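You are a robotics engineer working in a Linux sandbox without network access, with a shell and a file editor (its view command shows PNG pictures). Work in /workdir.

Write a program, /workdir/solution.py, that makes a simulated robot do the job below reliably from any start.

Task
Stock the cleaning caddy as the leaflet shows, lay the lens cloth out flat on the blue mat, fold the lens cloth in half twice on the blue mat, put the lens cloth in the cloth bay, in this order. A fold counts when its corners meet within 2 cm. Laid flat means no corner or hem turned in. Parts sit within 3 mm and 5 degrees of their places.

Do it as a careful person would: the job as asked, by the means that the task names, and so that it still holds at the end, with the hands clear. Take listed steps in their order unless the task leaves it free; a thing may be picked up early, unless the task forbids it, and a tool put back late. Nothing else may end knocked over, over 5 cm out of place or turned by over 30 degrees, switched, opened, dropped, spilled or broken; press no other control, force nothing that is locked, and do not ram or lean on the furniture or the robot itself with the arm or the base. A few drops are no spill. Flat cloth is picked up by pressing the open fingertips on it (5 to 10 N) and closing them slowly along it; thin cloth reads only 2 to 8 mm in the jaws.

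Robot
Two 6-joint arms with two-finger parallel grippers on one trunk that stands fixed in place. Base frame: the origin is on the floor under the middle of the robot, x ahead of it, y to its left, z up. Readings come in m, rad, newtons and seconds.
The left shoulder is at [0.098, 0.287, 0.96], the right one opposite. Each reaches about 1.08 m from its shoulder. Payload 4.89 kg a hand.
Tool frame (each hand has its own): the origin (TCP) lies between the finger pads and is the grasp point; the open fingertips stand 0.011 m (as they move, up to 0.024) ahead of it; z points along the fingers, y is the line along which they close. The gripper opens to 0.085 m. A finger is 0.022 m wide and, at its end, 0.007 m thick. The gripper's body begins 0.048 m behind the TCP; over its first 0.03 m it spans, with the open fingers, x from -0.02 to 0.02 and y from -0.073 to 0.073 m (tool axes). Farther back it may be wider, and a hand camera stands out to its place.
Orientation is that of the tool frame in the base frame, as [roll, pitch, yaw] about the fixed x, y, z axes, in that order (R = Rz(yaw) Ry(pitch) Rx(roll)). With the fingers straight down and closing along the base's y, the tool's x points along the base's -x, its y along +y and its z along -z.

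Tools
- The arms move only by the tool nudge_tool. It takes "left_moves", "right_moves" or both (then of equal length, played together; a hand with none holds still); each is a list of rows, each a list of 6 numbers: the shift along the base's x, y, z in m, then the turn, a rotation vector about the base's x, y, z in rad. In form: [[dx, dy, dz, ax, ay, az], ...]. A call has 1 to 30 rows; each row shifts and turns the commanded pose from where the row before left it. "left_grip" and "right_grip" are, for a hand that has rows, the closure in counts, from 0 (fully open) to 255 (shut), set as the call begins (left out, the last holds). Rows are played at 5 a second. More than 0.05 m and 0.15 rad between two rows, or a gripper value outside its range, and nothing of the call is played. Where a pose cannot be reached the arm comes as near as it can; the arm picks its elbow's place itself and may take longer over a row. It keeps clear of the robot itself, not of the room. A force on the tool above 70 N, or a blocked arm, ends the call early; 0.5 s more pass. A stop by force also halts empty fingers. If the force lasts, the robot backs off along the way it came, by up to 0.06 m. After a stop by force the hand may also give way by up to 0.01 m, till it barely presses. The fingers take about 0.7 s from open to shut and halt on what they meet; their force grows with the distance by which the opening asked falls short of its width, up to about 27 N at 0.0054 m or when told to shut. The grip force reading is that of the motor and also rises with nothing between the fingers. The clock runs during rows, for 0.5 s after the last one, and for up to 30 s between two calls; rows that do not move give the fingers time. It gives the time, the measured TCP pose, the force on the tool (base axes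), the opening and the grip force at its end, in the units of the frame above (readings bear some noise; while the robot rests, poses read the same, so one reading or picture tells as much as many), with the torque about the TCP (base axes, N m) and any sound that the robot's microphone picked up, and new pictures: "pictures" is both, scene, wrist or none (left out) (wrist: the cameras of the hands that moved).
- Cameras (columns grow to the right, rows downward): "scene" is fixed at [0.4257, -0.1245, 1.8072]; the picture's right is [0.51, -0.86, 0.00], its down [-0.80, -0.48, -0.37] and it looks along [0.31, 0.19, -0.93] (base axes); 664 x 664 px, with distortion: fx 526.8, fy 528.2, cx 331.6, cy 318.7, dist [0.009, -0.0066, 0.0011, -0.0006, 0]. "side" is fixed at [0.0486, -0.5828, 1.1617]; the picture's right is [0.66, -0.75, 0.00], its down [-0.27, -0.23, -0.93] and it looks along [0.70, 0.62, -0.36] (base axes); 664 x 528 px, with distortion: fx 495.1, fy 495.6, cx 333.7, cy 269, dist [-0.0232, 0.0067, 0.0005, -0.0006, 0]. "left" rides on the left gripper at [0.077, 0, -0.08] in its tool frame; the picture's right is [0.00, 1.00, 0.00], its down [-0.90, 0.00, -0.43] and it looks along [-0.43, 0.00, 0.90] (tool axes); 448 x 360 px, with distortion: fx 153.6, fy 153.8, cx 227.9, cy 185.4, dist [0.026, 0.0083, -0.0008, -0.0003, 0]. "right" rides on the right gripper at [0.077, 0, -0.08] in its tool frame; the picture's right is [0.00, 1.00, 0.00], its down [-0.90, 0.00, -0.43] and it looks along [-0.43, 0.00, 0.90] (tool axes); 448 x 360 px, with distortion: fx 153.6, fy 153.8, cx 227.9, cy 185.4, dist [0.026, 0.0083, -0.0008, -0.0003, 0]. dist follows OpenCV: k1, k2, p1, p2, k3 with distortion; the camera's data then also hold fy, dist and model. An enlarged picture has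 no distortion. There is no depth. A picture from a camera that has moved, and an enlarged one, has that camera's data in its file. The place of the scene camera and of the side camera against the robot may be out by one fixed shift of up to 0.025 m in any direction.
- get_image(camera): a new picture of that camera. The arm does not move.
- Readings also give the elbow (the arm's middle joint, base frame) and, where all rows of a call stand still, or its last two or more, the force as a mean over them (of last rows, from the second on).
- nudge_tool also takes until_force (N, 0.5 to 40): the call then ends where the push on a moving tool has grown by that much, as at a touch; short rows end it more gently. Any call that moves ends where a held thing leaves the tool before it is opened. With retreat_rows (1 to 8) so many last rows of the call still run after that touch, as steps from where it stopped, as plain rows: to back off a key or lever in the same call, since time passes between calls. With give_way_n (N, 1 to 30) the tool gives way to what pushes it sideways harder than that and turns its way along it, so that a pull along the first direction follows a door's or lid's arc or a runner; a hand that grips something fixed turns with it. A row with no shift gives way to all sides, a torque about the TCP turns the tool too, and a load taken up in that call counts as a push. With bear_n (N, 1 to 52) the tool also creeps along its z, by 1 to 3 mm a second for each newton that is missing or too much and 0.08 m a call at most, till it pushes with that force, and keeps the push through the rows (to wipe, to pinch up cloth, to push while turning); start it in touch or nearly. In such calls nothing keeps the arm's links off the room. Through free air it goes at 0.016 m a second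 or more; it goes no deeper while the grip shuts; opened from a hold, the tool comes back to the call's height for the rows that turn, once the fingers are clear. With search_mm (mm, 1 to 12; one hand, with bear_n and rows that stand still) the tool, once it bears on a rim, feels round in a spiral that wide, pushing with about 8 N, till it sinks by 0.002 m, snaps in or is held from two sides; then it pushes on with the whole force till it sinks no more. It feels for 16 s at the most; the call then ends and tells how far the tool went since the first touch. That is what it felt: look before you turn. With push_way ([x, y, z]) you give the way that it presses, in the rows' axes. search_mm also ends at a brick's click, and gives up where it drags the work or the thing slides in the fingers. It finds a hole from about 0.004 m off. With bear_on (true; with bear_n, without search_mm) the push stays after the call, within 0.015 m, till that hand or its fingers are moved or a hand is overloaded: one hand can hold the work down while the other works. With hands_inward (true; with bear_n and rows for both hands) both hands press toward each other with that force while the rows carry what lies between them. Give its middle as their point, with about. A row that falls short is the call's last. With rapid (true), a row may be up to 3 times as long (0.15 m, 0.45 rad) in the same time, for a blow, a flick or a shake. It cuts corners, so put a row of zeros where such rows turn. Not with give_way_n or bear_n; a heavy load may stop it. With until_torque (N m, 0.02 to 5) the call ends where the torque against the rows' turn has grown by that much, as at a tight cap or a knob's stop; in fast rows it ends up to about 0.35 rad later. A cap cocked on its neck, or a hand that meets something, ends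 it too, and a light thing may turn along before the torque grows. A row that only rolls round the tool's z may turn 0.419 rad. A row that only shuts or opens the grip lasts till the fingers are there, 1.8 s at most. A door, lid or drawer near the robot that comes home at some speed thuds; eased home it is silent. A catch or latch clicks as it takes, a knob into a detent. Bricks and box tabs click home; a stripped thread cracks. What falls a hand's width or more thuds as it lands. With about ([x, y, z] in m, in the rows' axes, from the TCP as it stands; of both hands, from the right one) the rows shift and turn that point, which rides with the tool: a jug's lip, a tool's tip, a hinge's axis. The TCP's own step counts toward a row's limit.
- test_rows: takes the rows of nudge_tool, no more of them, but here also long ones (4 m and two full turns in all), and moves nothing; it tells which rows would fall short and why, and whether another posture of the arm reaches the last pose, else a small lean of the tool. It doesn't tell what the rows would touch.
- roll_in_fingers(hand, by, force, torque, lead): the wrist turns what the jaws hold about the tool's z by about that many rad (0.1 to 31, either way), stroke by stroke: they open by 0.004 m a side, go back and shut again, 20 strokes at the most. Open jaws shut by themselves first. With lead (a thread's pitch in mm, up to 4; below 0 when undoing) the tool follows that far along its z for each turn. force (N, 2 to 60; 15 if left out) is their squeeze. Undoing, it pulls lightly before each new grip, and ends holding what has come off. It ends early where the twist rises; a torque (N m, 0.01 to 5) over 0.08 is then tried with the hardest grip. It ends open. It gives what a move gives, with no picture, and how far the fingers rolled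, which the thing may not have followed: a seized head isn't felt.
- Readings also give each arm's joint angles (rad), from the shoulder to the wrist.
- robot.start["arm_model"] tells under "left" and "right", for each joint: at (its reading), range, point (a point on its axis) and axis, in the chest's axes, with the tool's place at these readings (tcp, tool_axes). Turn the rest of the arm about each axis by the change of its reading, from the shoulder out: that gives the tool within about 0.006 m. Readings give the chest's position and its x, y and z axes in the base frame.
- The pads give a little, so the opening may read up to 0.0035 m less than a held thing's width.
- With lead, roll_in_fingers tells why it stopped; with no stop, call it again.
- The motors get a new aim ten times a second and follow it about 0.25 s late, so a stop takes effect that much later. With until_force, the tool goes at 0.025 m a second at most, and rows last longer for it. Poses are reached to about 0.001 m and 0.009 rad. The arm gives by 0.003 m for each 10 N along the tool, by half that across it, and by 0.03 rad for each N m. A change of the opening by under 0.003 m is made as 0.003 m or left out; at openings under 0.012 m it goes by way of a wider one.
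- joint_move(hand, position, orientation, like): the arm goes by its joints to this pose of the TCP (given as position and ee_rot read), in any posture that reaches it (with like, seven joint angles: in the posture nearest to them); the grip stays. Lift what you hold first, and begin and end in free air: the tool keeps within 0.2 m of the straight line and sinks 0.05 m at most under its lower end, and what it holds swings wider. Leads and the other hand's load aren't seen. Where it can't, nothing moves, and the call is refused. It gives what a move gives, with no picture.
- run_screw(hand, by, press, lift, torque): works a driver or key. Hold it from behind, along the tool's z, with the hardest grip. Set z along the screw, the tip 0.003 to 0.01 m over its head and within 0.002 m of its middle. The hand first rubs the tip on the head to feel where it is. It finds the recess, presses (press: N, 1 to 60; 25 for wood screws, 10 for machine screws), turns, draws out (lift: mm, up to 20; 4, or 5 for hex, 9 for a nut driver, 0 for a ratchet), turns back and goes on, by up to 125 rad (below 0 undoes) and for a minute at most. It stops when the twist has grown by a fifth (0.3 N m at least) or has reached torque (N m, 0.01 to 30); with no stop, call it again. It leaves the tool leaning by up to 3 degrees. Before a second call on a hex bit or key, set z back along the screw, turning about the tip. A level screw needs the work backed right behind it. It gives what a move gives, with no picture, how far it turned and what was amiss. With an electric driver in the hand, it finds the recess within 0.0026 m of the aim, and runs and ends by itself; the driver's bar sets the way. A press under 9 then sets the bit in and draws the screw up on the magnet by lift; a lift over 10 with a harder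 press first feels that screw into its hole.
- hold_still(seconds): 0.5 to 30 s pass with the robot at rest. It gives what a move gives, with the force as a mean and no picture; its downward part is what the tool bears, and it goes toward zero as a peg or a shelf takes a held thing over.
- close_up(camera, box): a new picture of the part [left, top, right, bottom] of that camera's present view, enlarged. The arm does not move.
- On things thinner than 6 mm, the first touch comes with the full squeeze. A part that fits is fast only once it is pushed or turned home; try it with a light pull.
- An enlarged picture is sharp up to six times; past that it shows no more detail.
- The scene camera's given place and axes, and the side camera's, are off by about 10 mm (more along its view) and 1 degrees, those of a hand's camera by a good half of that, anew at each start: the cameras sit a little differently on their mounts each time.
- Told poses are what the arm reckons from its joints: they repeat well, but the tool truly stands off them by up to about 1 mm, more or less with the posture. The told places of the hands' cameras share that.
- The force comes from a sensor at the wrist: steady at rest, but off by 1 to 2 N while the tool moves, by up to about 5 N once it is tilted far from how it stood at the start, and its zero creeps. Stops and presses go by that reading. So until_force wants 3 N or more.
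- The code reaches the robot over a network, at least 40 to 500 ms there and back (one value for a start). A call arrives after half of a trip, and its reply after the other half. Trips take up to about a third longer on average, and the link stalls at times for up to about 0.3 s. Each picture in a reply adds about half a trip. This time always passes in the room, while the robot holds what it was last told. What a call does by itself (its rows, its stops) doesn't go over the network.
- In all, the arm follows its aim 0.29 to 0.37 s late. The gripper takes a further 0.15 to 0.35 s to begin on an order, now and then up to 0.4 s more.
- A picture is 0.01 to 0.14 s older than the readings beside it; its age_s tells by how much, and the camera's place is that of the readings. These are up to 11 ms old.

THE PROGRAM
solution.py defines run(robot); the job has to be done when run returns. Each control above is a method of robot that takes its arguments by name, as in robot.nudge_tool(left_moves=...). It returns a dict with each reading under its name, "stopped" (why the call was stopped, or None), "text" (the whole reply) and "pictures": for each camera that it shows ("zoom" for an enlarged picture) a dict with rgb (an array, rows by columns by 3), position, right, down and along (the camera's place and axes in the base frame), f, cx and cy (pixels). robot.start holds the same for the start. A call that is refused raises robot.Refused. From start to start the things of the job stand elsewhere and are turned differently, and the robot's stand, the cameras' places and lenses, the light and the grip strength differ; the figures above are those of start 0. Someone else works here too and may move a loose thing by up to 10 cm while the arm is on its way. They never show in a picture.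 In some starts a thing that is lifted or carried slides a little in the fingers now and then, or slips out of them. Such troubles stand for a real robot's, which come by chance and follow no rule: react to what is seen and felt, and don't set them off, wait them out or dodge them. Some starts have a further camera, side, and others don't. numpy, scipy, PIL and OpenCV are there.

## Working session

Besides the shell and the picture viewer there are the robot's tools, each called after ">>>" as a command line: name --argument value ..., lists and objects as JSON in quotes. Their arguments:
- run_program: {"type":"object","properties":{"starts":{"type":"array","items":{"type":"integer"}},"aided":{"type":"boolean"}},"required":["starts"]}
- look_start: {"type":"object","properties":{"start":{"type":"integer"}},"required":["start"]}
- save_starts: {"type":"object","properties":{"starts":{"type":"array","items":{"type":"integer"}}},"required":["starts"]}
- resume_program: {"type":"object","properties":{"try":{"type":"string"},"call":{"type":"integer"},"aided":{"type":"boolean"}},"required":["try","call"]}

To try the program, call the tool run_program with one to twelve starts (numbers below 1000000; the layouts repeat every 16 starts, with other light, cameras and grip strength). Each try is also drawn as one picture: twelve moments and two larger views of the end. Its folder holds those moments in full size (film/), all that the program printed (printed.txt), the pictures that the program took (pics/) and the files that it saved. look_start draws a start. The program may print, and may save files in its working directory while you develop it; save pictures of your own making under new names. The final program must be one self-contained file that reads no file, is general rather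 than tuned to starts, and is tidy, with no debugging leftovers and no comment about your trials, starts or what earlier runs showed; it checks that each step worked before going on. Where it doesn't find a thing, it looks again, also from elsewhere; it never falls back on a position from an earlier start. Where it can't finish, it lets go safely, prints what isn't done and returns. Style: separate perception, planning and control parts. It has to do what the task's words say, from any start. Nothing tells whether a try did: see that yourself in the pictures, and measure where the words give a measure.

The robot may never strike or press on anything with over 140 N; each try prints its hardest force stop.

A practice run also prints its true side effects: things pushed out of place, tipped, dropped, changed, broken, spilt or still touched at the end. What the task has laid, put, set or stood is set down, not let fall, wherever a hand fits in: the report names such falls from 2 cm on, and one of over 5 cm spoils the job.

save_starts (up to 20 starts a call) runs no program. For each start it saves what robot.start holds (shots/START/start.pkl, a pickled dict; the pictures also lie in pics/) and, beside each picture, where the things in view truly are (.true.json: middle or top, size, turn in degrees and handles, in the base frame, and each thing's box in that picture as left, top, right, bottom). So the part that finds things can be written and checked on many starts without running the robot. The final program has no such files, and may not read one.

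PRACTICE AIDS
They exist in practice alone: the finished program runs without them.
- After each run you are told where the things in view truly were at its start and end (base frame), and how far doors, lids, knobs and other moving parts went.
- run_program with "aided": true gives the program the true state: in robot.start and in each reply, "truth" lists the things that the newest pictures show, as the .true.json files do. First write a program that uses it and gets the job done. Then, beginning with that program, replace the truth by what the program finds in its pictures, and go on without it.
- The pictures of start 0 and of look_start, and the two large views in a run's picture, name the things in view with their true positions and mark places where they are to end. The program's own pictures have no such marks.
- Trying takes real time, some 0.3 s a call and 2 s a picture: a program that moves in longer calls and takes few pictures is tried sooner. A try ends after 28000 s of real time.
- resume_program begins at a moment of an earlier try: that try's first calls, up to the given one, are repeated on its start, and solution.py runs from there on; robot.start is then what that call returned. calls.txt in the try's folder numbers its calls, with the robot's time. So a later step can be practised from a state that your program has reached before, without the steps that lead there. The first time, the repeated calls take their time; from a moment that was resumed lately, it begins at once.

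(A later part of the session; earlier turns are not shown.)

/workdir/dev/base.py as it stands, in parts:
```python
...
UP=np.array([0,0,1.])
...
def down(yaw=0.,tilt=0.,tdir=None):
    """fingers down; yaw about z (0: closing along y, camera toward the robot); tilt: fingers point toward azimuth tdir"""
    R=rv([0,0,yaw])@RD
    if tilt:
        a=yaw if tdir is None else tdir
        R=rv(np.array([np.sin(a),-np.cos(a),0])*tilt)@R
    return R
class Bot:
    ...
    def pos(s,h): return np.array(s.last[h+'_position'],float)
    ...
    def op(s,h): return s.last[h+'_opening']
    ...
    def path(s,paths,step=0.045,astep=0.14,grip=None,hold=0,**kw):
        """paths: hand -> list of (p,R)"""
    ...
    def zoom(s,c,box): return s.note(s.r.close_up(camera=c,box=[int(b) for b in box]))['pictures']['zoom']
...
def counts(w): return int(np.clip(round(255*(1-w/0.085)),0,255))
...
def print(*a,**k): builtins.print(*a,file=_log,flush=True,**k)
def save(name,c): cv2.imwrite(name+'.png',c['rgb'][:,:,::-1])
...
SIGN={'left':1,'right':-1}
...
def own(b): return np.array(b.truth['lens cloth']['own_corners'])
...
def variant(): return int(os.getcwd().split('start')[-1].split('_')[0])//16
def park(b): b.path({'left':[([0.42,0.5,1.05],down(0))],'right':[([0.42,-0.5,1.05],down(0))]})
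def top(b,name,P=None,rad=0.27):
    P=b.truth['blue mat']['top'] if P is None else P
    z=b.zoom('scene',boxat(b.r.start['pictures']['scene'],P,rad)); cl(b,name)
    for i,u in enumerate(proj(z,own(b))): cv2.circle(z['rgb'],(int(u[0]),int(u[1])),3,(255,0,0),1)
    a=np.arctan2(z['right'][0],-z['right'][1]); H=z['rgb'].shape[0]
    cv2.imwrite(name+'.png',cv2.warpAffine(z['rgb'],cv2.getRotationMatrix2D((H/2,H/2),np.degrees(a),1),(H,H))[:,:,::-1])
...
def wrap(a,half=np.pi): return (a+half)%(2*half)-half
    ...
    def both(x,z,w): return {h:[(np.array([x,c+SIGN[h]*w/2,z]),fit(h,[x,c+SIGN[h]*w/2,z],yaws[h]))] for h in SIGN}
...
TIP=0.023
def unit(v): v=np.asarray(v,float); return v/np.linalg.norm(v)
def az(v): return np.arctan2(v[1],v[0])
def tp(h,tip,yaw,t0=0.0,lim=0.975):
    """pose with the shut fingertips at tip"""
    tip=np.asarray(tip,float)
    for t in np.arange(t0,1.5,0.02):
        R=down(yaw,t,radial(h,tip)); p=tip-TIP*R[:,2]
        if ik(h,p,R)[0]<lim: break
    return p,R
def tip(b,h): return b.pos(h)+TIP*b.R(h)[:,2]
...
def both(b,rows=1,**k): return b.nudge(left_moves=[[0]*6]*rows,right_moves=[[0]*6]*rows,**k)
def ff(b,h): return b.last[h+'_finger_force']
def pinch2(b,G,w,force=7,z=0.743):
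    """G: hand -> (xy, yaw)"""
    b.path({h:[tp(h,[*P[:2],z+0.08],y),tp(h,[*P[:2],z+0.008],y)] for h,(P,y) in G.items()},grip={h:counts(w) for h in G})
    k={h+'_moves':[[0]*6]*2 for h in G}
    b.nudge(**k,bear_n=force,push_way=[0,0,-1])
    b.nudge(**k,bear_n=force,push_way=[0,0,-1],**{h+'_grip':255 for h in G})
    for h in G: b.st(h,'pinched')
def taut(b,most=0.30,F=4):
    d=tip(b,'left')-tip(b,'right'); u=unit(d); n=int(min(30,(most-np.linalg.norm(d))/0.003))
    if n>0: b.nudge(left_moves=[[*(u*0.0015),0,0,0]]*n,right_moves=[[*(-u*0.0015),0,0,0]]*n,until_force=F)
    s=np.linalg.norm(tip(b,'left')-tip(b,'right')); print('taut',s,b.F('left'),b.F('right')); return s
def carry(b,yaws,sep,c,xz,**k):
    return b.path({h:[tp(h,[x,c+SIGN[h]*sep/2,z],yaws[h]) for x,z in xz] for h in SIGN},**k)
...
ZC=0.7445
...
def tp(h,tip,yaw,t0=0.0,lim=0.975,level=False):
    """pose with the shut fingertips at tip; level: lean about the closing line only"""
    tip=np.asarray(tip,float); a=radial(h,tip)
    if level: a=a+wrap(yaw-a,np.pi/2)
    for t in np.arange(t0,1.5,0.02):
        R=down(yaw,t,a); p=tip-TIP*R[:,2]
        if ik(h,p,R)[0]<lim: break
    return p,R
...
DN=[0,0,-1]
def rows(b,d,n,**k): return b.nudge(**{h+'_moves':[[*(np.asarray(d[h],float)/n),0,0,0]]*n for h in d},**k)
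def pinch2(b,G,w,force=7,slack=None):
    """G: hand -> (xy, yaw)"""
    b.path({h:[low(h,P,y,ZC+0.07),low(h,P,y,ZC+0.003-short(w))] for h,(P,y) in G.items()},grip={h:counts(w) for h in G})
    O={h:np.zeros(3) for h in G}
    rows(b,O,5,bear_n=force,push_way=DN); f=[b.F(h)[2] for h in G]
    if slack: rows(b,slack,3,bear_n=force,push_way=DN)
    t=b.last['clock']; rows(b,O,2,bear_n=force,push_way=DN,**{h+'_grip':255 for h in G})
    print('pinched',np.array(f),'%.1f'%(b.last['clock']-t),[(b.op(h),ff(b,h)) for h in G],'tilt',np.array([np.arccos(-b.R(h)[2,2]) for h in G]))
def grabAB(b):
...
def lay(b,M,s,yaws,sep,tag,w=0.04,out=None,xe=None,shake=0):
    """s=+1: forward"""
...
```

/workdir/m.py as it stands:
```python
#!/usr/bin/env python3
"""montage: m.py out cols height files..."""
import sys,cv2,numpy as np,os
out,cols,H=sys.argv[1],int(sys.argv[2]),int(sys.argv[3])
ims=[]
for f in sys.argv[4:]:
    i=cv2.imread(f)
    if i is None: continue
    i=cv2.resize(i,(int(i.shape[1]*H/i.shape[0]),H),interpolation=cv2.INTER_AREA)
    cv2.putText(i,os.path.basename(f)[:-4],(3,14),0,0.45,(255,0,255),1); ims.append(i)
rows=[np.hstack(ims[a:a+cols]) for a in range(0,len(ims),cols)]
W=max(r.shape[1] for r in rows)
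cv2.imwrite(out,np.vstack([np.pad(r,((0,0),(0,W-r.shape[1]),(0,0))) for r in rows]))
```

>>> run_program --starts '[14,30,46,62,78,94,110,126]' --aided true

```text
start 14: the program ran to its end; ended at 119 s after 47 calls; force stops 0; side effects: none; picture: runs/014_start14/film.png
truly, at the start (base frame, m): cleaning caddy middle [0.79, -0.414, 0.755], turned 96.0 degrees; lens cleaner bottle middle [0.714, 0.153, 0.786], turned -45.0 degrees; rinse bottle middle [0.643, 0.147, 0.786], turned -80.0 degrees; air blower middle [0.799, 0.206, 0.801], turned -88.0 degrees; swab tube middle [0.646, 0.393, 0.782], turned -19.0 degrees; lens brush middle [0.775, 0.454, 0.787], turned 88.0 degrees; loupe middle [0.757, 0.372, 0.767], turned 134.0 degrees; lens tissue pack middle [0.684, 0.22, 0.776], turned -158.0 degrees; lens cloth middle [0.906, 0.259, 0.747], its own corners [[0.894, 0.351, 0.756], [0.889, 0.133, 0.741], [0.914, 0.297, 0.744], [0.916, 0.204, 0.757]], 35% lying open; blue mat top [0.818, -0.075, 0.742], turned -90.0 degrees; cloth bay top [0.855, -0.406, 0.744], turned 96.0 degrees
truly, at the end (base frame, m): cleaning caddy middle [0.79, -0.414, 0.755], turned 96.0 degrees; lens cleaner bottle middle [0.714, 0.153, 0.786], turned -45.0 degrees; rinse bottle middle [0.643, 0.147, 0.786], turned -80.0 degrees; air blower middle [0.799, 0.206, 0.801], turned -88.0 degrees; swab tube middle [0.646, 0.393, 0.782], turned -19.0 degrees; lens brush middle [0.775, 0.454, 0.787], turned 88.0 degrees; loupe middle [0.757, 0.372, 0.767], turned 134.0 degrees; lens tissue pack middle [0.684, 0.22, 0.776], turned -158.0 degrees; lens cloth middle [0.769, -0.107, 0.745], its own corners [[0.656, 0.075, 0.743], [0.624, -0.223, 0.743],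 [0.888, -0.271, 0.743], [0.924, 0.025, 0.743]], 94% lying open; blue mat top [0.818, -0.075, 0.742], turned -90.0 degrees; cloth bay top [0.855, -0.406, 0.744], turned 96.0 degrees

start 30: the program ran to its end; ended at 120 s after 48 calls; force stops 0; side effects: none; picture: runs/014_start30/film.png
truly, at the start (base frame, m): cleaning caddy middle [0.79, -0.413, 0.755], turned 96.0 degrees; lens cleaner bottle middle [0.713, 0.153, 0.786], turned -45.0 degrees; rinse bottle middle [0.643, 0.147, 0.786], turned -80.0 degrees; air blower middle [0.799, 0.206, 0.801], turned -88.0 degrees; swab tube middle [0.646, 0.393, 0.782], turned -19.0 degrees; lens brush middle [0.775, 0.454, 0.787], turned 88.0 degrees; loupe middle [0.757, 0.372, 0.767], turned 134.0 degrees; lens tissue pack middle [0.684, 0.22, 0.776], turned -158.0 degrees; lens cloth middle [0.906, 0.26, 0.747], its own corners [[0.894, 0.352, 0.756], [0.889, 0.134, 0.741], [0.914, 0.298, 0.744], [0.916, 0.205, 0.757]], 35% lying open; blue mat top [0.818, -0.075, 0.742], turned -90.0 degrees; cloth bay top [0.855, -0.406, 0.744], turned 96.0 degrees
truly, at the end (base frame, m): cleaning caddy middle [0.79, -0.413, 0.755], turned 96.0 degrees; lens cleaner bottle middle [0.713, 0.153, 0.786], turned -45.0 degrees; rinse bottle middle [0.643, 0.147, 0.786], turned -80.0 degrees; air blower middle [0.799, 0.206, 0.801], turned -88.0 degrees; swab tube middle [0.646, 0.393, 0.782], turned -19.0 degrees; lens brush middle [0.775, 0.454, 0.787], turned 88.0 degrees; loupe middle [0.757, 0.372, 0.767], turned 134.0 degrees; lens tissue pack middle [0.684, 0.22, 0.776], turned -158.0 degrees; lens cloth middle [0.777, -0.09, 0.745], its own corners [[0.68, 0.075, 0.743], [0.653, -0.223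, 0.743], [0.91, -0.243, 0.743], [0.92, 0.055, 0.745]], 92% lying open; blue mat top [0.818, -0.075, 0.742], turned -90.0 degrees; cloth bay top [0.855, -0.406, 0.744], turned 96.0 degrees

start 46: the program ran to its end; ended at 135 s after 48 calls; force stops 0; side effects: none; picture: runs/014_start46/film.png
truly, at the start (base frame, m): cleaning caddy middle [0.79, -0.414, 0.755], turned 96.0 degrees; lens cleaner bottle middle [0.714, 0.153, 0.786], turned -45.0 degrees; rinse bottle middle [0.643, 0.147, 0.786], turned -80.0 degrees; air blower middle [0.799, 0.206, 0.801], turned -88.0 degrees; swab tube middle [0.646, 0.393, 0.782], turned -19.0 degrees; lens brush middle [0.775, 0.454, 0.787], turned 88.0 degrees; loupe middle [0.757, 0.372, 0.767], turned 134.0 degrees; lens tissue pack middle [0.684, 0.22, 0.776], turned -158.0 degrees; lens cloth middle [0.906, 0.259, 0.747], its own corners [[0.894, 0.351, 0.756], [0.889, 0.133, 0.741], [0.914, 0.297, 0.744], [0.916, 0.204, 0.757]], 35% lying open; blue mat top [0.818, -0.075, 0.742], turned -90.0 degrees; cloth bay top [0.855, -0.406, 0.744], turned 96.0 degrees
truly, at the end (base frame, m): cleaning caddy middle [0.79, -0.414, 0.755], turned 96.0 degrees; lens cleaner bottle middle [0.714, 0.153, 0.786], turned -45.0 degrees; rinse bottle middle [0.643, 0.147, 0.786], turned -80.0 degrees; air blower middle [0.799, 0.206, 0.801], turned -88.0 degrees; swab tube middle [0.646, 0.393, 0.782], turned -19.0 degrees; lens brush middle [0.775, 0.454, 0.787], turned 88.0 degrees; loupe middle [0.757, 0.372, 0.767], turned 134.0 degrees; lens tissue pack middle [0.684, 0.22, 0.776], turned -158.0 degrees; lens cloth middle [0.8, -0.078, 0.747], its own corners [[0.656, 0.033, 0.743], [0.652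, -0.217, 0.744], [0.927, -0.212, 0.743], [0.922, 0.067, 0.743]], 87% lying open; blue mat top [0.818, -0.075, 0.742], turned -90.0 degrees; cloth bay top [0.855, -0.406, 0.744], turned 96.0 degrees

start 62: the program ran to its end; ended at 125 s after 49 calls; force stops 0; side effects: none; picture: runs/014_start62/film.png
truly, at the start (base frame, m): cleaning caddy middle [0.79, -0.413, 0.755], turned 96.0 degrees; lens cleaner bottle middle [0.713, 0.153, 0.786], turned -45.0 degrees; rinse bottle middle [0.643, 0.147, 0.786], turned -80.0 degrees; air blower middle [0.799, 0.206, 0.801], turned -88.0 degrees; swab tube middle [0.646, 0.393, 0.782], turned -19.0 degrees; lens brush middle [0.775, 0.454, 0.787], turned 88.0 degrees; loupe middle [0.757, 0.372, 0.767], turned 134.0 degrees; lens tissue pack middle [0.684, 0.22, 0.776], turned -158.0 degrees; lens cloth middle [0.906, 0.26, 0.747], its own corners [[0.894, 0.352, 0.756], [0.889, 0.134, 0.741], [0.914, 0.298, 0.744], [0.916, 0.205, 0.757]], 35% lying open; blue mat top [0.818, -0.075, 0.742], turned -90.0 degrees; cloth bay top [0.855, -0.406, 0.744], turned 96.0 degrees
truly, at the end (base frame, m): cleaning caddy middle [0.79, -0.413, 0.755], turned 96.0 degrees; lens cleaner bottle middle [0.713, 0.153, 0.786], turned -45.0 degrees; rinse bottle middle [0.643, 0.147, 0.786], turned -80.0 degrees; air blower middle [0.799, 0.206, 0.801], turned -88.0 degrees; swab tube middle [0.646, 0.393, 0.782], turned -19.0 degrees; lens brush middle [0.775, 0.454, 0.787], turned 88.0 degrees; loupe middle [0.757, 0.372, 0.767], turned 134.0 degrees; lens tissue pack middle [0.684, 0.22, 0.776], turned -158.0 degrees; lens cloth middle [0.796, -0.083, 0.746], its own corners [[0.652, 0.04,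 0.743], [0.654, -0.204, 0.745], [0.914, -0.233, 0.744], [0.943, 0.058, 0.743]], 88% lying open; blue mat top [0.818, -0.075, 0.742], turned -90.0 degrees; cloth bay top [0.855, -0.406, 0.744], turned 96.0 degrees

start 78: the program ran to its end; ended at 116 s after 48 calls; force stops 0; side effects: none; picture: runs/014_start78/film.png
truly, at the start (base frame, m): cleaning caddy middle [0.79, -0.414, 0.755], turned 96.0 degrees; lens cleaner bottle middle [0.714, 0.153, 0.786], turned -45.0 degrees; rinse bottle middle [0.643, 0.147, 0.786], turned -80.0 degrees; air blower middle [0.799, 0.206, 0.801], turned -88.0 degrees; swab tube middle [0.646, 0.393, 0.782], turned -19.0 degrees; lens brush middle [0.775, 0.454, 0.787], turned 88.0 degrees; loupe middle [0.757, 0.372, 0.767], turned 134.0 degrees; lens tissue pack middle [0.684, 0.22, 0.776], turned -158.0 degrees; lens cloth middle [0.906, 0.259, 0.747], its own corners [[0.894, 0.351, 0.756], [0.889, 0.133, 0.741], [0.914, 0.297, 0.744], [0.916, 0.204, 0.757]], 35% lying open; blue mat top [0.818, -0.075, 0.742], turned -90.0 degrees; cloth bay top [0.855, -0.406, 0.744], turned 96.0 degrees
truly, at the end (base frame, m): cleaning caddy middle [0.79, -0.414, 0.755], turned 96.0 degrees; lens cleaner bottle middle [0.714, 0.153, 0.786], turned -45.0 degrees; rinse bottle middle [0.643, 0.147, 0.786], turned -80.0 degrees; air blower middle [0.799, 0.206, 0.801], turned -88.0 degrees; swab tube middle [0.646, 0.393, 0.782], turned -19.0 degrees; lens brush middle [0.775, 0.454, 0.787], turned 88.0 degrees; loupe middle [0.757, 0.372, 0.767], turned 134.0 degrees; lens tissue pack middle [0.684, 0.22, 0.776], turned -158.0 degrees; lens cloth middle [0.733, -0.176, 0.751], its own corners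 [[0.659, -0.197, 0.747], [0.632, -0.25, 0.743], [0.925, -0.205, 0.744], [0.724, -0.131, 0.743]], 40% lying open; blue mat top [0.818, -0.075, 0.742], turned -90.0 degrees; cloth bay top [0.855, -0.406, 0.744], turned 96.0 degrees

start 94: the program ran to its end; ended at 119 s after 51 calls; force stops 0; side effects: none; picture: runs/014_start94/film.png
truly, at the start (base frame, m): cleaning caddy middle [0.79, -0.414, 0.755], turned 96.0 degrees; lens cleaner bottle middle [0.714, 0.153, 0.786], turned -45.0 degrees; rinse bottle middle [0.643, 0.147, 0.786], turned -80.0 degrees; air blower middle [0.799, 0.206, 0.801], turned -88.0 degrees; swab tube middle [0.646, 0.393, 0.782], turned -19.0 degrees; lens brush middle [0.775, 0.454, 0.787], turned 88.0 degrees; loupe middle [0.757, 0.372, 0.767], turned 134.0 degrees; lens tissue pack middle [0.684, 0.22, 0.776], turned -158.0 degrees; lens cloth middle [0.906, 0.259, 0.747], its own corners [[0.894, 0.351, 0.756], [0.889, 0.133, 0.741], [0.914, 0.297, 0.744], [0.916, 0.204, 0.757]], 35% lying open; blue mat top [0.818, -0.075, 0.742], turned -90.0 degrees; cloth bay top [0.855, -0.406, 0.744], turned 96.0 degrees
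truly, at the end (base frame, m): cleaning caddy middle [0.79, -0.414, 0.755], turned 96.0 degrees; lens cleaner bottle middle [0.714, 0.153, 0.786], turned -45.0 degrees; rinse bottle middle [0.643, 0.147, 0.786], turned -80.0 degrees; air blower middle [0.799, 0.206, 0.801], turned -88.0 degrees; swab tube middle [0.646, 0.393, 0.782], turned -19.0 degrees; lens brush middle [0.775, 0.454, 0.787], turned 88.0 degrees; loupe middle [0.757, 0.372, 0.767], turned 134.0 degrees; lens tissue pack middle [0.684, 0.22, 0.776], turned -158.0 degrees; lens cloth middle [0.813, -0.213, 0.756], its own corners [[0.845, -0.139, 0.748], [0.626, -0.248, 0.746], [0.901, -0.3, 0.744], [0.96, -0.205, 0.743]], 48% lying open; blue mat top [0.818, -0.075, 0.742], turned -90.0 degrees; cloth bay top [0.855, -0.406, 0.744], turned 96.0 degrees

start 110: the program ran to its end; ended at 114 s after 47 calls; force stops 0; side effects: none; picture: runs/014_start110/film.png
truly, at the start (base frame, m): cleaning caddy middle [0.79, -0.414, 0.755], turned 96.0 degrees; lens cleaner bottle middle [0.714, 0.153, 0.786], turned -45.0 degrees; rinse bottle middle [0.643, 0.147, 0.786], turned -80.0 degrees; air blower middle [0.799, 0.206, 0.801], turned -88.0 degrees; swab tube middle [0.646, 0.393, 0.782], turned -19.0 degrees; lens brush middle [0.775, 0.454, 0.787], turned 88.0 degrees; loupe middle [0.757, 0.372, 0.767], turned 134.0 degrees; lens tissue pack middle [0.684, 0.22, 0.776], turned -158.0 degrees; lens cloth middle [0.906, 0.259, 0.747], its own corners [[0.894, 0.351, 0.756], [0.889, 0.133, 0.741], [0.914, 0.297, 0.744], [0.916, 0.204, 0.757]], 35% lying open; blue mat top [0.818, -0.075, 0.742], turned -90.0 degrees; cloth bay top [0.855, -0.406, 0.744], turned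 96.0 degrees
truly, at the end (base frame, m): cleaning caddy middle [0.79, -0.414, 0.755], turned 96.0 degrees; lens cleaner bottle middle [0.714, 0.153, 0.786], turned -45.0 degrees; rinse bottle middle [0.643, 0.147, 0.786], turned -80.0 degrees; air blower middle [0.799, 0.206, 0.801], turned -88.0 degrees; swab tube middle [0.646, 0.393, 0.782], turned -19.0 degrees; lens brush middle [0.775, 0.454, 0.787], turned 88.0 degrees; loupe middle [0.757, 0.372, 0.767], turned 134.0 degrees; lens tissue pack middle [0.684, 0.22, 0.776], turned -158.0 degrees; lens cloth middle [0.764, -0.146, 0.75], its own corners [[0.669, 0.016, 0.743], [0.722, -0.181, 0.756], [0.831, -0.255, 0.743], [0.915, -0.037, 0.745]], 64% lying open; blue mat top [0.818, -0.075, 0.742], turned -90.0 degrees; cloth bay top [0.855, -0.406, 0.744], turned 96.0 degrees

start 126: the program ran to its end; ended at 131 s after 51 calls; force stops 0; side effects: none; picture: runs/014_start126/film.png
truly, at the start (base frame, m): cleaning caddy middle [0.79, -0.414, 0.755], turned 96.0 degrees; lens cleaner bottle middle [0.714, 0.153, 0.786], turned -45.0 degrees; rinse bottle middle [0.643, 0.147, 0.786], turned -80.0 degrees; air blower middle [0.799, 0.206, 0.801], turned -88.0 degrees; swab tube middle [0.646, 0.393, 0.782], turned -19.0 degrees; lens brush middle [0.775, 0.454, 0.787], turned 88.0 degrees; loupe middle [0.757, 0.372, 0.767], turned 134.0 degrees; lens tissue pack middle [0.684, 0.22, 0.776], turned -158.0 degrees; lens cloth middle [0.906, 0.259, 0.747], its own corners [[0.894, 0.351, 0.756], [0.889, 0.133, 0.741], [0.914, 0.297, 0.744], [0.916, 0.204, 0.757]], 35% lying open; blue mat top [0.818, -0.075, 0.742], turned -90.0 degrees; cloth bay top [0.855, -0.406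, 0.744], turned 96.0 degrees
truly, at the end (base frame, m): cleaning caddy middle [0.79, -0.414, 0.755], turned 96.0 degrees; lens cleaner bottle middle [0.714, 0.153, 0.786], turned -45.0 degrees; rinse bottle middle [0.643, 0.147, 0.786], turned -80.0 degrees; air blower middle [0.799, 0.206, 0.801], turned -88.0 degrees; swab tube middle [0.646, 0.393, 0.782], turned -19.0 degrees; lens brush middle [0.775, 0.454, 0.787], turned 88.0 degrees; loupe middle [0.757, 0.372, 0.767], turned 134.0 degrees; lens tissue pack middle [0.684, 0.22, 0.776], turned -158.0 degrees; lens cloth middle [0.764, -0.186, 0.752], its own corners [[0.587, -0.166, 0.741], [0.69, -0.183, 0.743], [0.845, -0.22, 0.743], [0.797, -0.144, 0.744]], 38% lying open; blue mat top [0.818, -0.075, 0.742], turned -90.0 degrees; cloth bay top [0.855, -0.406, 0.744], turned 96.0 degrees
```

```bash
cd /workdir; for s in 14 30 46 62 78 94 110 126; do echo == $s; grep -v '^stopped: stopped in row' runs/014_start$s/log.txt | tail -n +3 | sed -e 's/cloth .*lies_open/open/' | cut -c1-110 | tr '\n' ';'; echo; done; python3 m.py v/a.png 6 290 $(for s in 14 30 46 62 78 94 110 126; do for n in top1 top2 top3; do echo runs/014_start$s/$n.png; done; done)
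```

```text
== 14
taut 0.2136326058503633 [-0.3 -2.   0.2] [-0.2  2.6  0. ];top1 open': 0.83};pinched [8.  7.8] 5.9 [(0.0026, 19.3), (0.0029, 10.8)] tilt [0.0075 0.0062];taut 0.2136462036001597 [ 1.2 -3.5 -0.5] [-0.1  2.3  0.4];top2 open': 0.88};pinched [6.4 7.4] 5.9 [(0.0016, 42.4), (0.0032, 5.8)] tilt [0.007  0.0075];taut 0.28709539743129825 [ 0.8 -2.2  0.2] [-0.1  3.   0. ];top3 open': 0.94};
== 30
taut 0.21531221542087303 [ 0.1 -2.9 -0.1] [-0.2  2.3  0.1];top1 open': 0.84};pinched [7.1 7.1] 6.0 [(0.0032, 5.2), (0.0025, 29.7)] tilt [0.0043 0.0016];taut 0.21317307400114968 [-0.1 -2.2  0.4] [ 0.1  2.4 -0.2];top2 open': 0.9};pinched [6.6 7.8] 6.0 [(0.0015, 29.5), (0.0027, 8.2)] tilt [0.0021 0.0047];taut 0.2943055809291638 [-0.4 -2.8  0.6] [-0.1  2.8 -0.4];top3 open': 0.92};
== 46
taut 0.2149056461824279 [ 0.7 -2.6 -0.3] [-0.1  2.7  0. ];top1 open': 0.76};pinched [8. 7.] 6.3 [(0.0032, 3.6), (0.0029, 7.7)] tilt [0.0047 0.0095];taut 0.15343552995404355 [-0.6 -2.6 -0.5] [ 0.   2.5 -0.1];top2 open': 0.83};pinched [6.8 7.6] 6.2 [(0.0032, 5.0), (0.0025, 37.3)] tilt [0.0004 0.0079];taut 0.21452950007008978 [ 0.2 -2.7  0.1] [0.5 2.5 0.1];top3 open': 0.87};
== 62
taut 0.21331542152050123 [ 0.5 -2.4 -0.1] [-0.1  2.6  0.4];top1 open': 0.93};pinched [6.9 7. ] 5.9 [(0.0029, 6.2), (0.0024, 42.9)] tilt [0.0573 0.0072];taut 0.21489016733222022 [ 0.4 -2.1 -0.3] [ 0.1  2.3 -0.2];top2 open': 0.91};pinched [6.9 7.6] 5.9 [(0.0029, 12.9), (0.0035, 4.8)] tilt [0.0043 0.0021];taut 0.21279647781255037 [-0.3 -1.6 -0.4] [ 0.   3.  -0.1];top3 open': 0.88};
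== 78
taut 0.21419754400740965 [-0.3 -4.   0.8] [-0.4  2.7  0.1];top1 open': 0.94};pinched [7.8 6.8] 2.7 [(0.0086, 21.7), (0.0025, 23.0)] tilt [0.0612 0.0033];taut 0.2239166627837125 [-0.5 -1.5 -0.3] [ 0.1 -0.1 -0.1];top2 open': 0.39};pinched [1.5 0.5] 1.7 [(0.0, 19.0), (0.0, 16.0)] tilt [0.007  0.0082];taut 0.1994835087513989 [-0.2 -0.8  0.4] [0.  0.2 0.3];top3 open': 0.4};
== 94
taut 0.21279327103257345 [ 0.5 -1.9 -0.7] [ 0.   2.  -0.6];top1 open': 0.84};pinched [7.4 7.5] 2.7 [(0.0023, 36.9), (0.0023, 36.4)] tilt [0.042  0.0072];taut 0.21316288351414947 [ 0.  -2.4  0.3] [0.  2.2 0.2];top2 open': 0.91};pinched [6.8 6.3] 3.2 [(0.0, 29.5), (0.0023, 36.5)] tilt [0.005  0.0043];taut 0.2968368804410026 [ 0.4  0.6 -0.2] [-0.2  0.6 -0.1];top3 open': 0.48};
== 110
taut 0.2221985694183065 [ 0.  -2.2  0.3] [0.  2.4 0.2];top1 open': 0.83};pinched [6.8 7.4] 2.0 [(0.0025, 19.4), (0.0025, 20.0)] tilt [0.0953 0.0317];taut 0.11852073246095211 [-0.8  2.5  0.2] [ 0.6 -2.6  0.5];top2 open': 0.7};pinched [7.2 6.9] 1.7 [(0.0032, 3.5), (0.0022, 19.6)] tilt [0.0052 0.0097];taut 0.205259162533951 [-0.2 -2.5  0.3] [-0.2  2.7 -0.2];top3 open': 0.64};
== 126
taut 0.22088956144435742 [ 0.  -2.7  0.4] [-0.3  2.6 -0.2];top1 open': 0.75};pinched [6.6 7.3] 2.0 [(0.0, 29.1), (0.0022, 43.9)] tilt [0.0135 0.0317];taut 0.20517653445306536 [ 0.1 -0.6  0. ] [0.  0.4 0.1];top2 open': 0.38};pinched [0.6 0.5] 2.1 [(0.0, 35.5), (0.0, 33.7)] tilt [0.0148 0.0037];taut 0.23913949778772778 [ 0.2 -0.4  0.3] [0.  0.4 0.1];top3 open': 0.38};
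```

View /workdir/v/a.png

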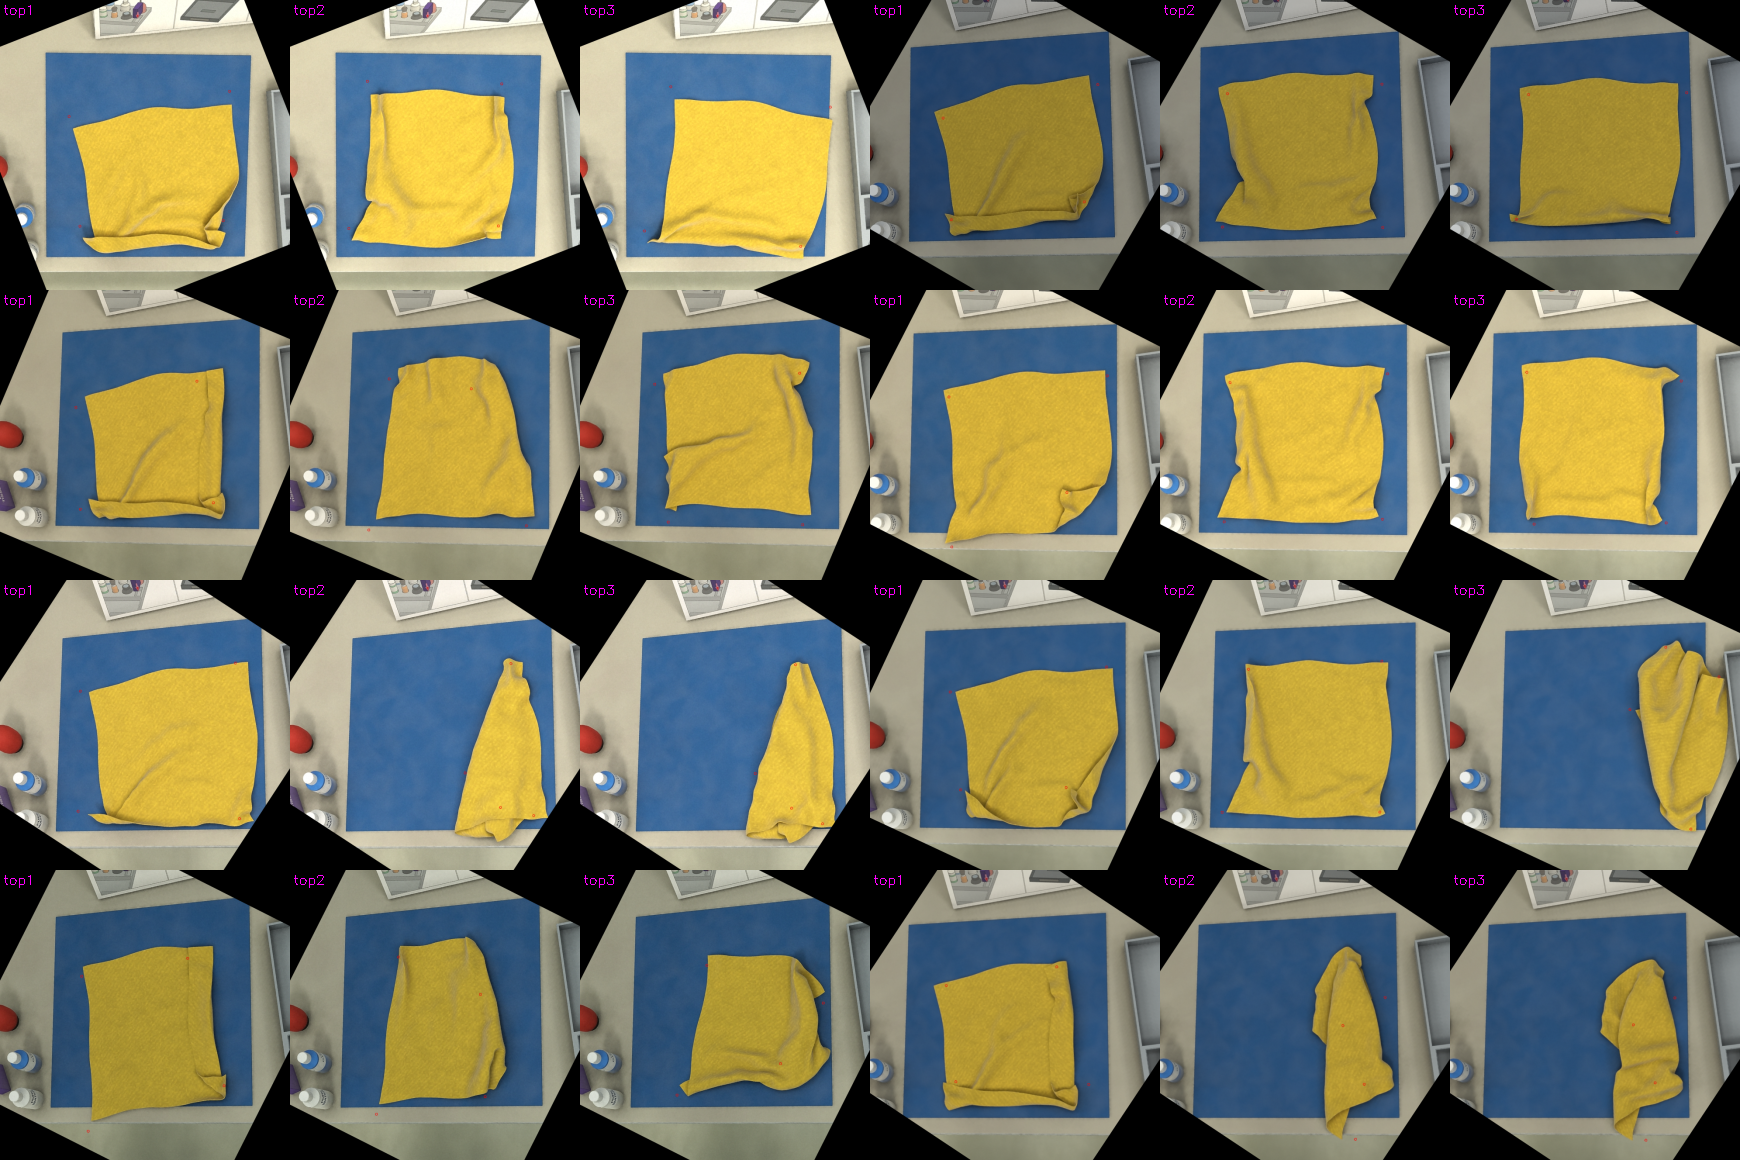

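```bash
cd /workdir && cat >> dev/base.py <<'EOF'
def wz(b,name,h='left'): save(name,b.zoom(h,[148,165,308,293]))
def grabpar(b,s,w,m,m2=0.011,tag=''):
    for k in range(3):
        C=own(b); K=C[np.argsort(-s*C[:,0])[:2]]; K=K[np.argsort(-K[:,1])]; G={}
        e0=unit((K[1]-K[0])*[1,1,0]); n=-s*np.cross(UP,e0)
        for h,p in zip(('left','right'),K): G[h]=(p+n*(w/2+m)+e0*SIGN[h]*m2,-SIGN[h]*np.pi/2+wrap(az(n),np.pi/2))
        pinch2(b,G,w); wz(b,tag+'a')
        b.path({h:[tp(h,tip(b,h)+[0,0,0.02],G[h][1])] for h in SIGN},step=0.02)
        if min(b.op(h) for h in G)>0.0012: break
        print('retry',[(b.op(h),ff(b,h)) for h in G]); both(b,2,left_grip=counts(w),right_grip=counts(w)); b.path({h:[(b.pos(h)+[0,0,0.1],None)] for h in SIGN},pictures='wrist'); m+=0.004; m2+=0.003
    turn=wrap(az(tip(b,'left')-tip(b,'right'))-np.pi/2); yaws={h:G[h][1]-turn for h in G}
    return yaws,np.linalg.norm(tip(b,'left')-tip(b,'right'))-0.004
def laypar(b,M,s,yaws,sep,tag,w=0.04,back=0.0,tilt=0.0,drag=0.02,force=4):
    c=M[1]+0.02; xe=M[0]-0.035+s*0.115; x0=xe-s*0.32
    carry(b,yaws,sep,c,[(tip(b,'left')[0],0.85),(M[0]-0.03,1.07)],step=0.035); sep=taut(b)-0.006; wz(b,tag+'b')
    carry(b,yaws,sep,c,[(x0,1.06),(x0+s*0.03,1.00),(xe-s*0.05,0.785),(xe+s*back,0.768)],step=0.03); wz(b,tag+'c')
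    O={h:np.zeros(3) for h in SIGN}; T={h:np.array([xe,c+SIGN[h]*sep/2,ZC+0.001]) for h in SIGN}
    b.path({h:[tp(h,T[h],yaws[h])] for h in SIGN},step=0.008)
    if tilt: b.path({h:[(T[h]+[0,0,0.007*tilt]-TIP*down(yaws[h],tilt,np.pi*(s>0))[:,2],down(yaws[h],tilt,np.pi*(s>0)))] for h in SIGN},astep=0.08)
    rows(b,O,4,bear_n=force,push_way=DN); wz(b,tag+'d')
    rows(b,O,5,bear_n=force,push_way=DN,left_grip=counts(w),right_grip=counts(w)); wz(b,tag+'e')
    if drag: rows(b,{h:[s*drag,0,0] for h in SIGN},4,bear_n=force,push_way=DN)
    b.path({h:[(b.pos(h)+[0,0,0.03],None)] for h in SIGN}); wz(b,tag+'f')
    b.path({h:[(b.pos(h)+[0,0,0.08],None)] for h in SIGN})
    park(b); top(b,'top'+tag); C=own(b); print('sides',np.linalg.norm(C-np.roll(C,1,0),axis=1))
EOF
cat > dev/e13.py <<'EOF'
def run(robot):
    b=Bot(robot); v=variant(); M=np.array(b.truth['blue mat']['top'])
    lay(b,M,-1,*grabAB(b),'1',shake=1)
    m,back,tilt,w2=[(.008,0,0,.04),(.008,.02,0,.06),(.008,.02,.26,.085),(.014,.02,.26,.085),(.002,0,.26,.085),(.014,.03,0,.085),(.002,0,0,.04),(.008,0,.26,.085)][v%8]
    for k,s in enumerate((1,-1,1)):
        tag=str(k+2); y,sep=grabpar(b,s,0.04,m,tag=tag); laypar(b,M,s,y,sep,tag,w2,back,tilt)
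EOF
cat dev/base.py dev/e13.py > solution.py
```

```text
(no output)
```

>>> run_program --starts '[14,30,46,62,78,94]' --aided true

```text
start 14: the program ran to its end; ended at 155 s after 82 calls; force stops 0; side effects: none; picture: runs/015_start14/film.png
truly, at the start (base frame, m): cleaning caddy middle [0.79, -0.414, 0.755], turned 96.0 degrees; lens cleaner bottle middle [0.714, 0.153, 0.786], turned -45.0 degrees; rinse bottle middle [0.643, 0.147, 0.786], turned -80.0 degrees; air blower middle [0.799, 0.206, 0.801], turned -88.0 degrees; swab tube middle [0.646, 0.393, 0.782], turned -19.0 degrees; lens brush middle [0.775, 0.454, 0.787], turned 88.0 degrees; loupe middle [0.757, 0.372, 0.767], turned 134.0 degrees; lens tissue pack middle [0.684, 0.22, 0.776], turned -158.0 degrees; lens cloth middle [0.906, 0.259, 0.747], its own corners [[0.894, 0.351, 0.756], [0.889, 0.133, 0.741], [0.914, 0.297, 0.744], [0.916, 0.204, 0.757]], 35% lying open; blue mat top [0.818, -0.075, 0.742], turned -90.0 degrees; cloth bay top [0.855, -0.406, 0.744], turned 96.0 degrees
truly, at the end (base frame, m): cleaning caddy middle [0.79, -0.414, 0.755], turned 96.0 degrees; lens cleaner bottle middle [0.714, 0.153, 0.786], turned -45.0 degrees; rinse bottle middle [0.643, 0.147, 0.786], turned -80.0 degrees; air blower middle [0.799, 0.206, 0.801], turned -88.0 degrees; swab tube middle [0.646, 0.393, 0.782], turned -19.0 degrees; lens brush middle [0.775, 0.454, 0.787], turned 88.0 degrees; loupe middle [0.757, 0.372, 0.767], turned 134.0 degrees; lens tissue pack middle [0.684, 0.22, 0.776], turned -158.0 degrees; lens cloth middle [0.799, -0.053, 0.745], its own corners [[0.647, 0.102, 0.748], [0.656, -0.199, 0.749], [0.918, -0.194, 0.745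], [0.904, 0.091, 0.743]], 89% lying open; blue mat top [0.818, -0.075, 0.742], turned -90.0 degrees; cloth bay top [0.855, -0.406, 0.744], turned 96.0 degrees

start 30: the program ran to its end; ended at 160 s after 82 calls; force stops 0; side effects: none; picture: runs/015_start30/film.png
truly, at the start (base frame, m): cleaning caddy middle [0.79, -0.413, 0.755], turned 96.0 degrees; lens cleaner bottle middle [0.713, 0.153, 0.786], turned -45.0 degrees; rinse bottle middle [0.643, 0.147, 0.786], turned -80.0 degrees; air blower middle [0.799, 0.206, 0.801], turned -88.0 degrees; swab tube middle [0.646, 0.393, 0.782], turned -19.0 degrees; lens brush middle [0.775, 0.454, 0.787], turned 88.0 degrees; loupe middle [0.757, 0.372, 0.767], turned 134.0 degrees; lens tissue pack middle [0.684, 0.22, 0.776], turned -158.0 degrees; lens cloth middle [0.906, 0.26, 0.747], its own corners [[0.894, 0.352, 0.756], [0.889, 0.134, 0.741], [0.914, 0.298, 0.744], [0.916, 0.205, 0.757]], 35% lying open; blue mat top [0.818, -0.075, 0.742], turned -90.0 degrees; cloth bay top [0.855, -0.406, 0.744], turned 96.0 degrees
truly, at the end (base frame, m): cleaning caddy middle [0.79, -0.413, 0.755], turned 96.0 degrees; lens cleaner bottle middle [0.713, 0.153, 0.786], turned -45.0 degrees; rinse bottle middle [0.643, 0.147, 0.786], turned -80.0 degrees; air blower middle [0.799, 0.206, 0.801], turned -88.0 degrees; swab tube middle [0.646, 0.393, 0.782], turned -19.0 degrees; lens brush middle [0.775, 0.454, 0.787], turned 88.0 degrees; loupe middle [0.757, 0.372, 0.767], turned 134.0 degrees; lens tissue pack middle [0.684, 0.22, 0.776], turned -158.0 degrees; lens cloth middle [0.821, -0.054, 0.745], its own corners [[0.673, 0.104, 0.744], [0.677, -0.195, 0.751], [0.951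, -0.2, 0.743], [0.913, 0.092, 0.743]], 89% lying open; blue mat top [0.818, -0.075, 0.742], turned -90.0 degrees; cloth bay top [0.855, -0.406, 0.744], turned 96.0 degrees

start 46: the program ran to its end; ended at 194 s after 85 calls; force stops 0; side effects: none; picture: runs/015_start46/film.png
truly, at the start (base frame, m): cleaning caddy middle [0.79, -0.414, 0.755], turned 96.0 degrees; lens cleaner bottle middle [0.714, 0.153, 0.786], turned -45.0 degrees; rinse bottle middle [0.643, 0.147, 0.786], turned -80.0 degrees; air blower middle [0.799, 0.206, 0.801], turned -88.0 degrees; swab tube middle [0.646, 0.393, 0.782], turned -19.0 degrees; lens brush middle [0.775, 0.454, 0.787], turned 88.0 degrees; loupe middle [0.757, 0.372, 0.767], turned 134.0 degrees; lens tissue pack middle [0.684, 0.22, 0.776], turned -158.0 degrees; lens cloth middle [0.906, 0.259, 0.747], its own corners [[0.894, 0.351, 0.756], [0.889, 0.133, 0.741], [0.914, 0.297, 0.744], [0.916, 0.204, 0.757]], 35% lying open; blue mat top [0.818, -0.075, 0.742], turned -90.0 degrees; cloth bay top [0.855, -0.406, 0.744], turned 96.0 degrees
truly, at the end (base frame, m): cleaning caddy middle [0.79, -0.414, 0.755], turned 96.0 degrees; lens cleaner bottle middle [0.714, 0.153, 0.786], turned -45.0 degrees; rinse bottle middle [0.643, 0.147, 0.786], turned -80.0 degrees; air blower middle [0.799, 0.206, 0.801], turned -88.0 degrees; swab tube middle [0.646, 0.393, 0.782], turned -19.0 degrees; lens brush middle [0.775, 0.454, 0.787], turned 88.0 degrees; loupe middle [0.757, 0.372, 0.767], turned 134.0 degrees; lens tissue pack middle [0.684, 0.22, 0.776], turned -158.0 degrees; lens cloth middle [0.823, -0.09, 0.746], its own corners [[0.671, 0.059, 0.743], [0.689, -0.238, 0.75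], [0.935, -0.17, 0.743], [0.926, 0.061, 0.743]], 80% lying open; blue mat top [0.818, -0.075, 0.742], turned -90.0 degrees; cloth bay top [0.855, -0.406, 0.744], turned 96.0 degrees

start 62: the program ran to its end; ended at 168 s after 85 calls; force stops 0; side effects: none; picture: runs/015_start62/film.png
truly, at the start (base frame, m): cleaning caddy middle [0.79, -0.413, 0.755], turned 96.0 degrees; lens cleaner bottle middle [0.713, 0.153, 0.786], turned -45.0 degrees; rinse bottle middle [0.643, 0.147, 0.786], turned -80.0 degrees; air blower middle [0.799, 0.206, 0.801], turned -88.0 degrees; swab tube middle [0.646, 0.393, 0.782], turned -19.0 degrees; lens brush middle [0.775, 0.454, 0.787], turned 88.0 degrees; loupe middle [0.757, 0.372, 0.767], turned 134.0 degrees; lens tissue pack middle [0.684, 0.22, 0.776], turned -158.0 degrees; lens cloth middle [0.906, 0.26, 0.747], its own corners [[0.894, 0.352, 0.756], [0.889, 0.134, 0.741], [0.914, 0.298, 0.744], [0.916, 0.205, 0.757]], 35% lying open; blue mat top [0.818, -0.075, 0.742], turned -90.0 degrees; cloth bay top [0.855, -0.406, 0.744], turned 96.0 degrees
truly, at the end (base frame, m): cleaning caddy middle [0.79, -0.413, 0.755], turned 96.0 degrees; lens cleaner bottle middle [0.713, 0.153, 0.786], turned -45.0 degrees; rinse bottle middle [0.643, 0.147, 0.786], turned -80.0 degrees; air blower middle [0.799, 0.206, 0.801], turned -88.0 degrees; swab tube middle [0.646, 0.393, 0.782], turned -19.0 degrees; lens brush middle [0.775, 0.454, 0.787], turned 88.0 degrees; loupe middle [0.757, 0.372, 0.767], turned 134.0 degrees; lens tissue pack middle [0.684, 0.22, 0.776], turned -158.0 degrees; lens cloth middle [0.798, -0.083, 0.748], its own corners [[0.671, 0.084, 0.743], [0.641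, -0.211, 0.748], [0.927, -0.155, 0.743], [0.923, 0.035, 0.743]], 77% lying open; blue mat top [0.818, -0.075, 0.742], turned -90.0 degrees; cloth bay top [0.855, -0.406, 0.744], turned 96.0 degrees

start 78: the program ran to its end; ended at 177 s after 92 calls; force stops 0; side effects: none; picture: runs/015_start78/film.png
truly, at the start (base frame, m): cleaning caddy middle [0.79, -0.414, 0.755], turned 96.0 degrees; lens cleaner bottle middle [0.714, 0.153, 0.786], turned -45.0 degrees; rinse bottle middle [0.643, 0.147, 0.786], turned -80.0 degrees; air blower middle [0.799, 0.206, 0.801], turned -88.0 degrees; swab tube middle [0.646, 0.393, 0.782], turned -19.0 degrees; lens brush middle [0.775, 0.454, 0.787], turned 88.0 degrees; loupe middle [0.757, 0.372, 0.767], turned 134.0 degrees; lens tissue pack middle [0.684, 0.22, 0.776], turned -158.0 degrees; lens cloth middle [0.906, 0.259, 0.747], its own corners [[0.894, 0.351, 0.756], [0.889, 0.133, 0.741], [0.914, 0.297, 0.744], [0.916, 0.204, 0.757]], 35% lying open; blue mat top [0.818, -0.075, 0.742], turned -90.0 degrees; cloth bay top [0.855, -0.406, 0.744], turned 96.0 degrees
truly, at the end (base frame, m): cleaning caddy middle [0.79, -0.414, 0.755], turned 96.0 degrees; lens cleaner bottle middle [0.714, 0.153, 0.786], turned -45.0 degrees; rinse bottle middle [0.643, 0.147, 0.786], turned -80.0 degrees; air blower middle [0.799, 0.206, 0.801], turned -88.0 degrees; swab tube middle [0.646, 0.393, 0.782], turned -19.0 degrees; lens brush middle [0.775, 0.454, 0.787], turned 88.0 degrees; loupe middle [0.757, 0.372, 0.767], turned 134.0 degrees; lens tissue pack middle [0.684, 0.22, 0.776], turned -158.0 degrees; lens cloth middle [0.804, -0.061, 0.745], its own corners [[0.656, 0.091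, 0.745], [0.663, -0.21, 0.747], [0.9, -0.198, 0.743], [0.918, 0.094, 0.743]], 89% lying open; blue mat top [0.818, -0.075, 0.742], turned -90.0 degrees; cloth bay top [0.855, -0.406, 0.744], turned 96.0 degrees

start 94: the program ran to its end; ended at 168 s after 82 calls; force stops 0; side effects: none; picture: runs/015_start94/film.png
truly, at the start (base frame, m): cleaning caddy middle [0.79, -0.414, 0.755], turned 96.0 degrees; lens cleaner bottle middle [0.714, 0.153, 0.786], turned -45.0 degrees; rinse bottle middle [0.643, 0.147, 0.786], turned -80.0 degrees; air blower middle [0.799, 0.206, 0.801], turned -88.0 degrees; swab tube middle [0.646, 0.393, 0.782], turned -19.0 degrees; lens brush middle [0.775, 0.454, 0.787], turned 88.0 degrees; loupe middle [0.757, 0.372, 0.767], turned 134.0 degrees; lens tissue pack middle [0.684, 0.22, 0.776], turned -158.0 degrees; lens cloth middle [0.906, 0.259, 0.747], its own corners [[0.894, 0.351, 0.756], [0.889, 0.133, 0.741], [0.914, 0.297, 0.744], [0.916, 0.204, 0.757]], 35% lying open; blue mat top [0.818, -0.075, 0.742], turned -90.0 degrees; cloth bay top [0.855, -0.406, 0.744], turned 96.0 degrees
truly, at the end (base frame, m): cleaning caddy middle [0.79, -0.414, 0.755], turned 96.0 degrees; lens cleaner bottle middle [0.714, 0.153, 0.786], turned -45.0 degrees; rinse bottle middle [0.643, 0.147, 0.786], turned -80.0 degrees; air blower middle [0.799, 0.206, 0.801], turned -88.0 degrees; swab tube middle [0.646, 0.393, 0.782], turned -19.0 degrees; lens brush middle [0.775, 0.454, 0.787], turned 88.0 degrees; loupe middle [0.757, 0.372, 0.767], turned 134.0 degrees; lens tissue pack middle [0.684, 0.22, 0.776], turned -158.0 degrees; lens cloth middle [0.801, -0.101, 0.748], its own corners [[0.679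, 0.059, 0.743], [0.646, -0.225, 0.749], [0.849, -0.141, 0.743], [0.922, 0.017, 0.743]], 72% lying open; blue mat top [0.818, -0.075, 0.742], turned -90.0 degrees; cloth bay top [0.855, -0.406, 0.744], turned 96.0 degrees
```

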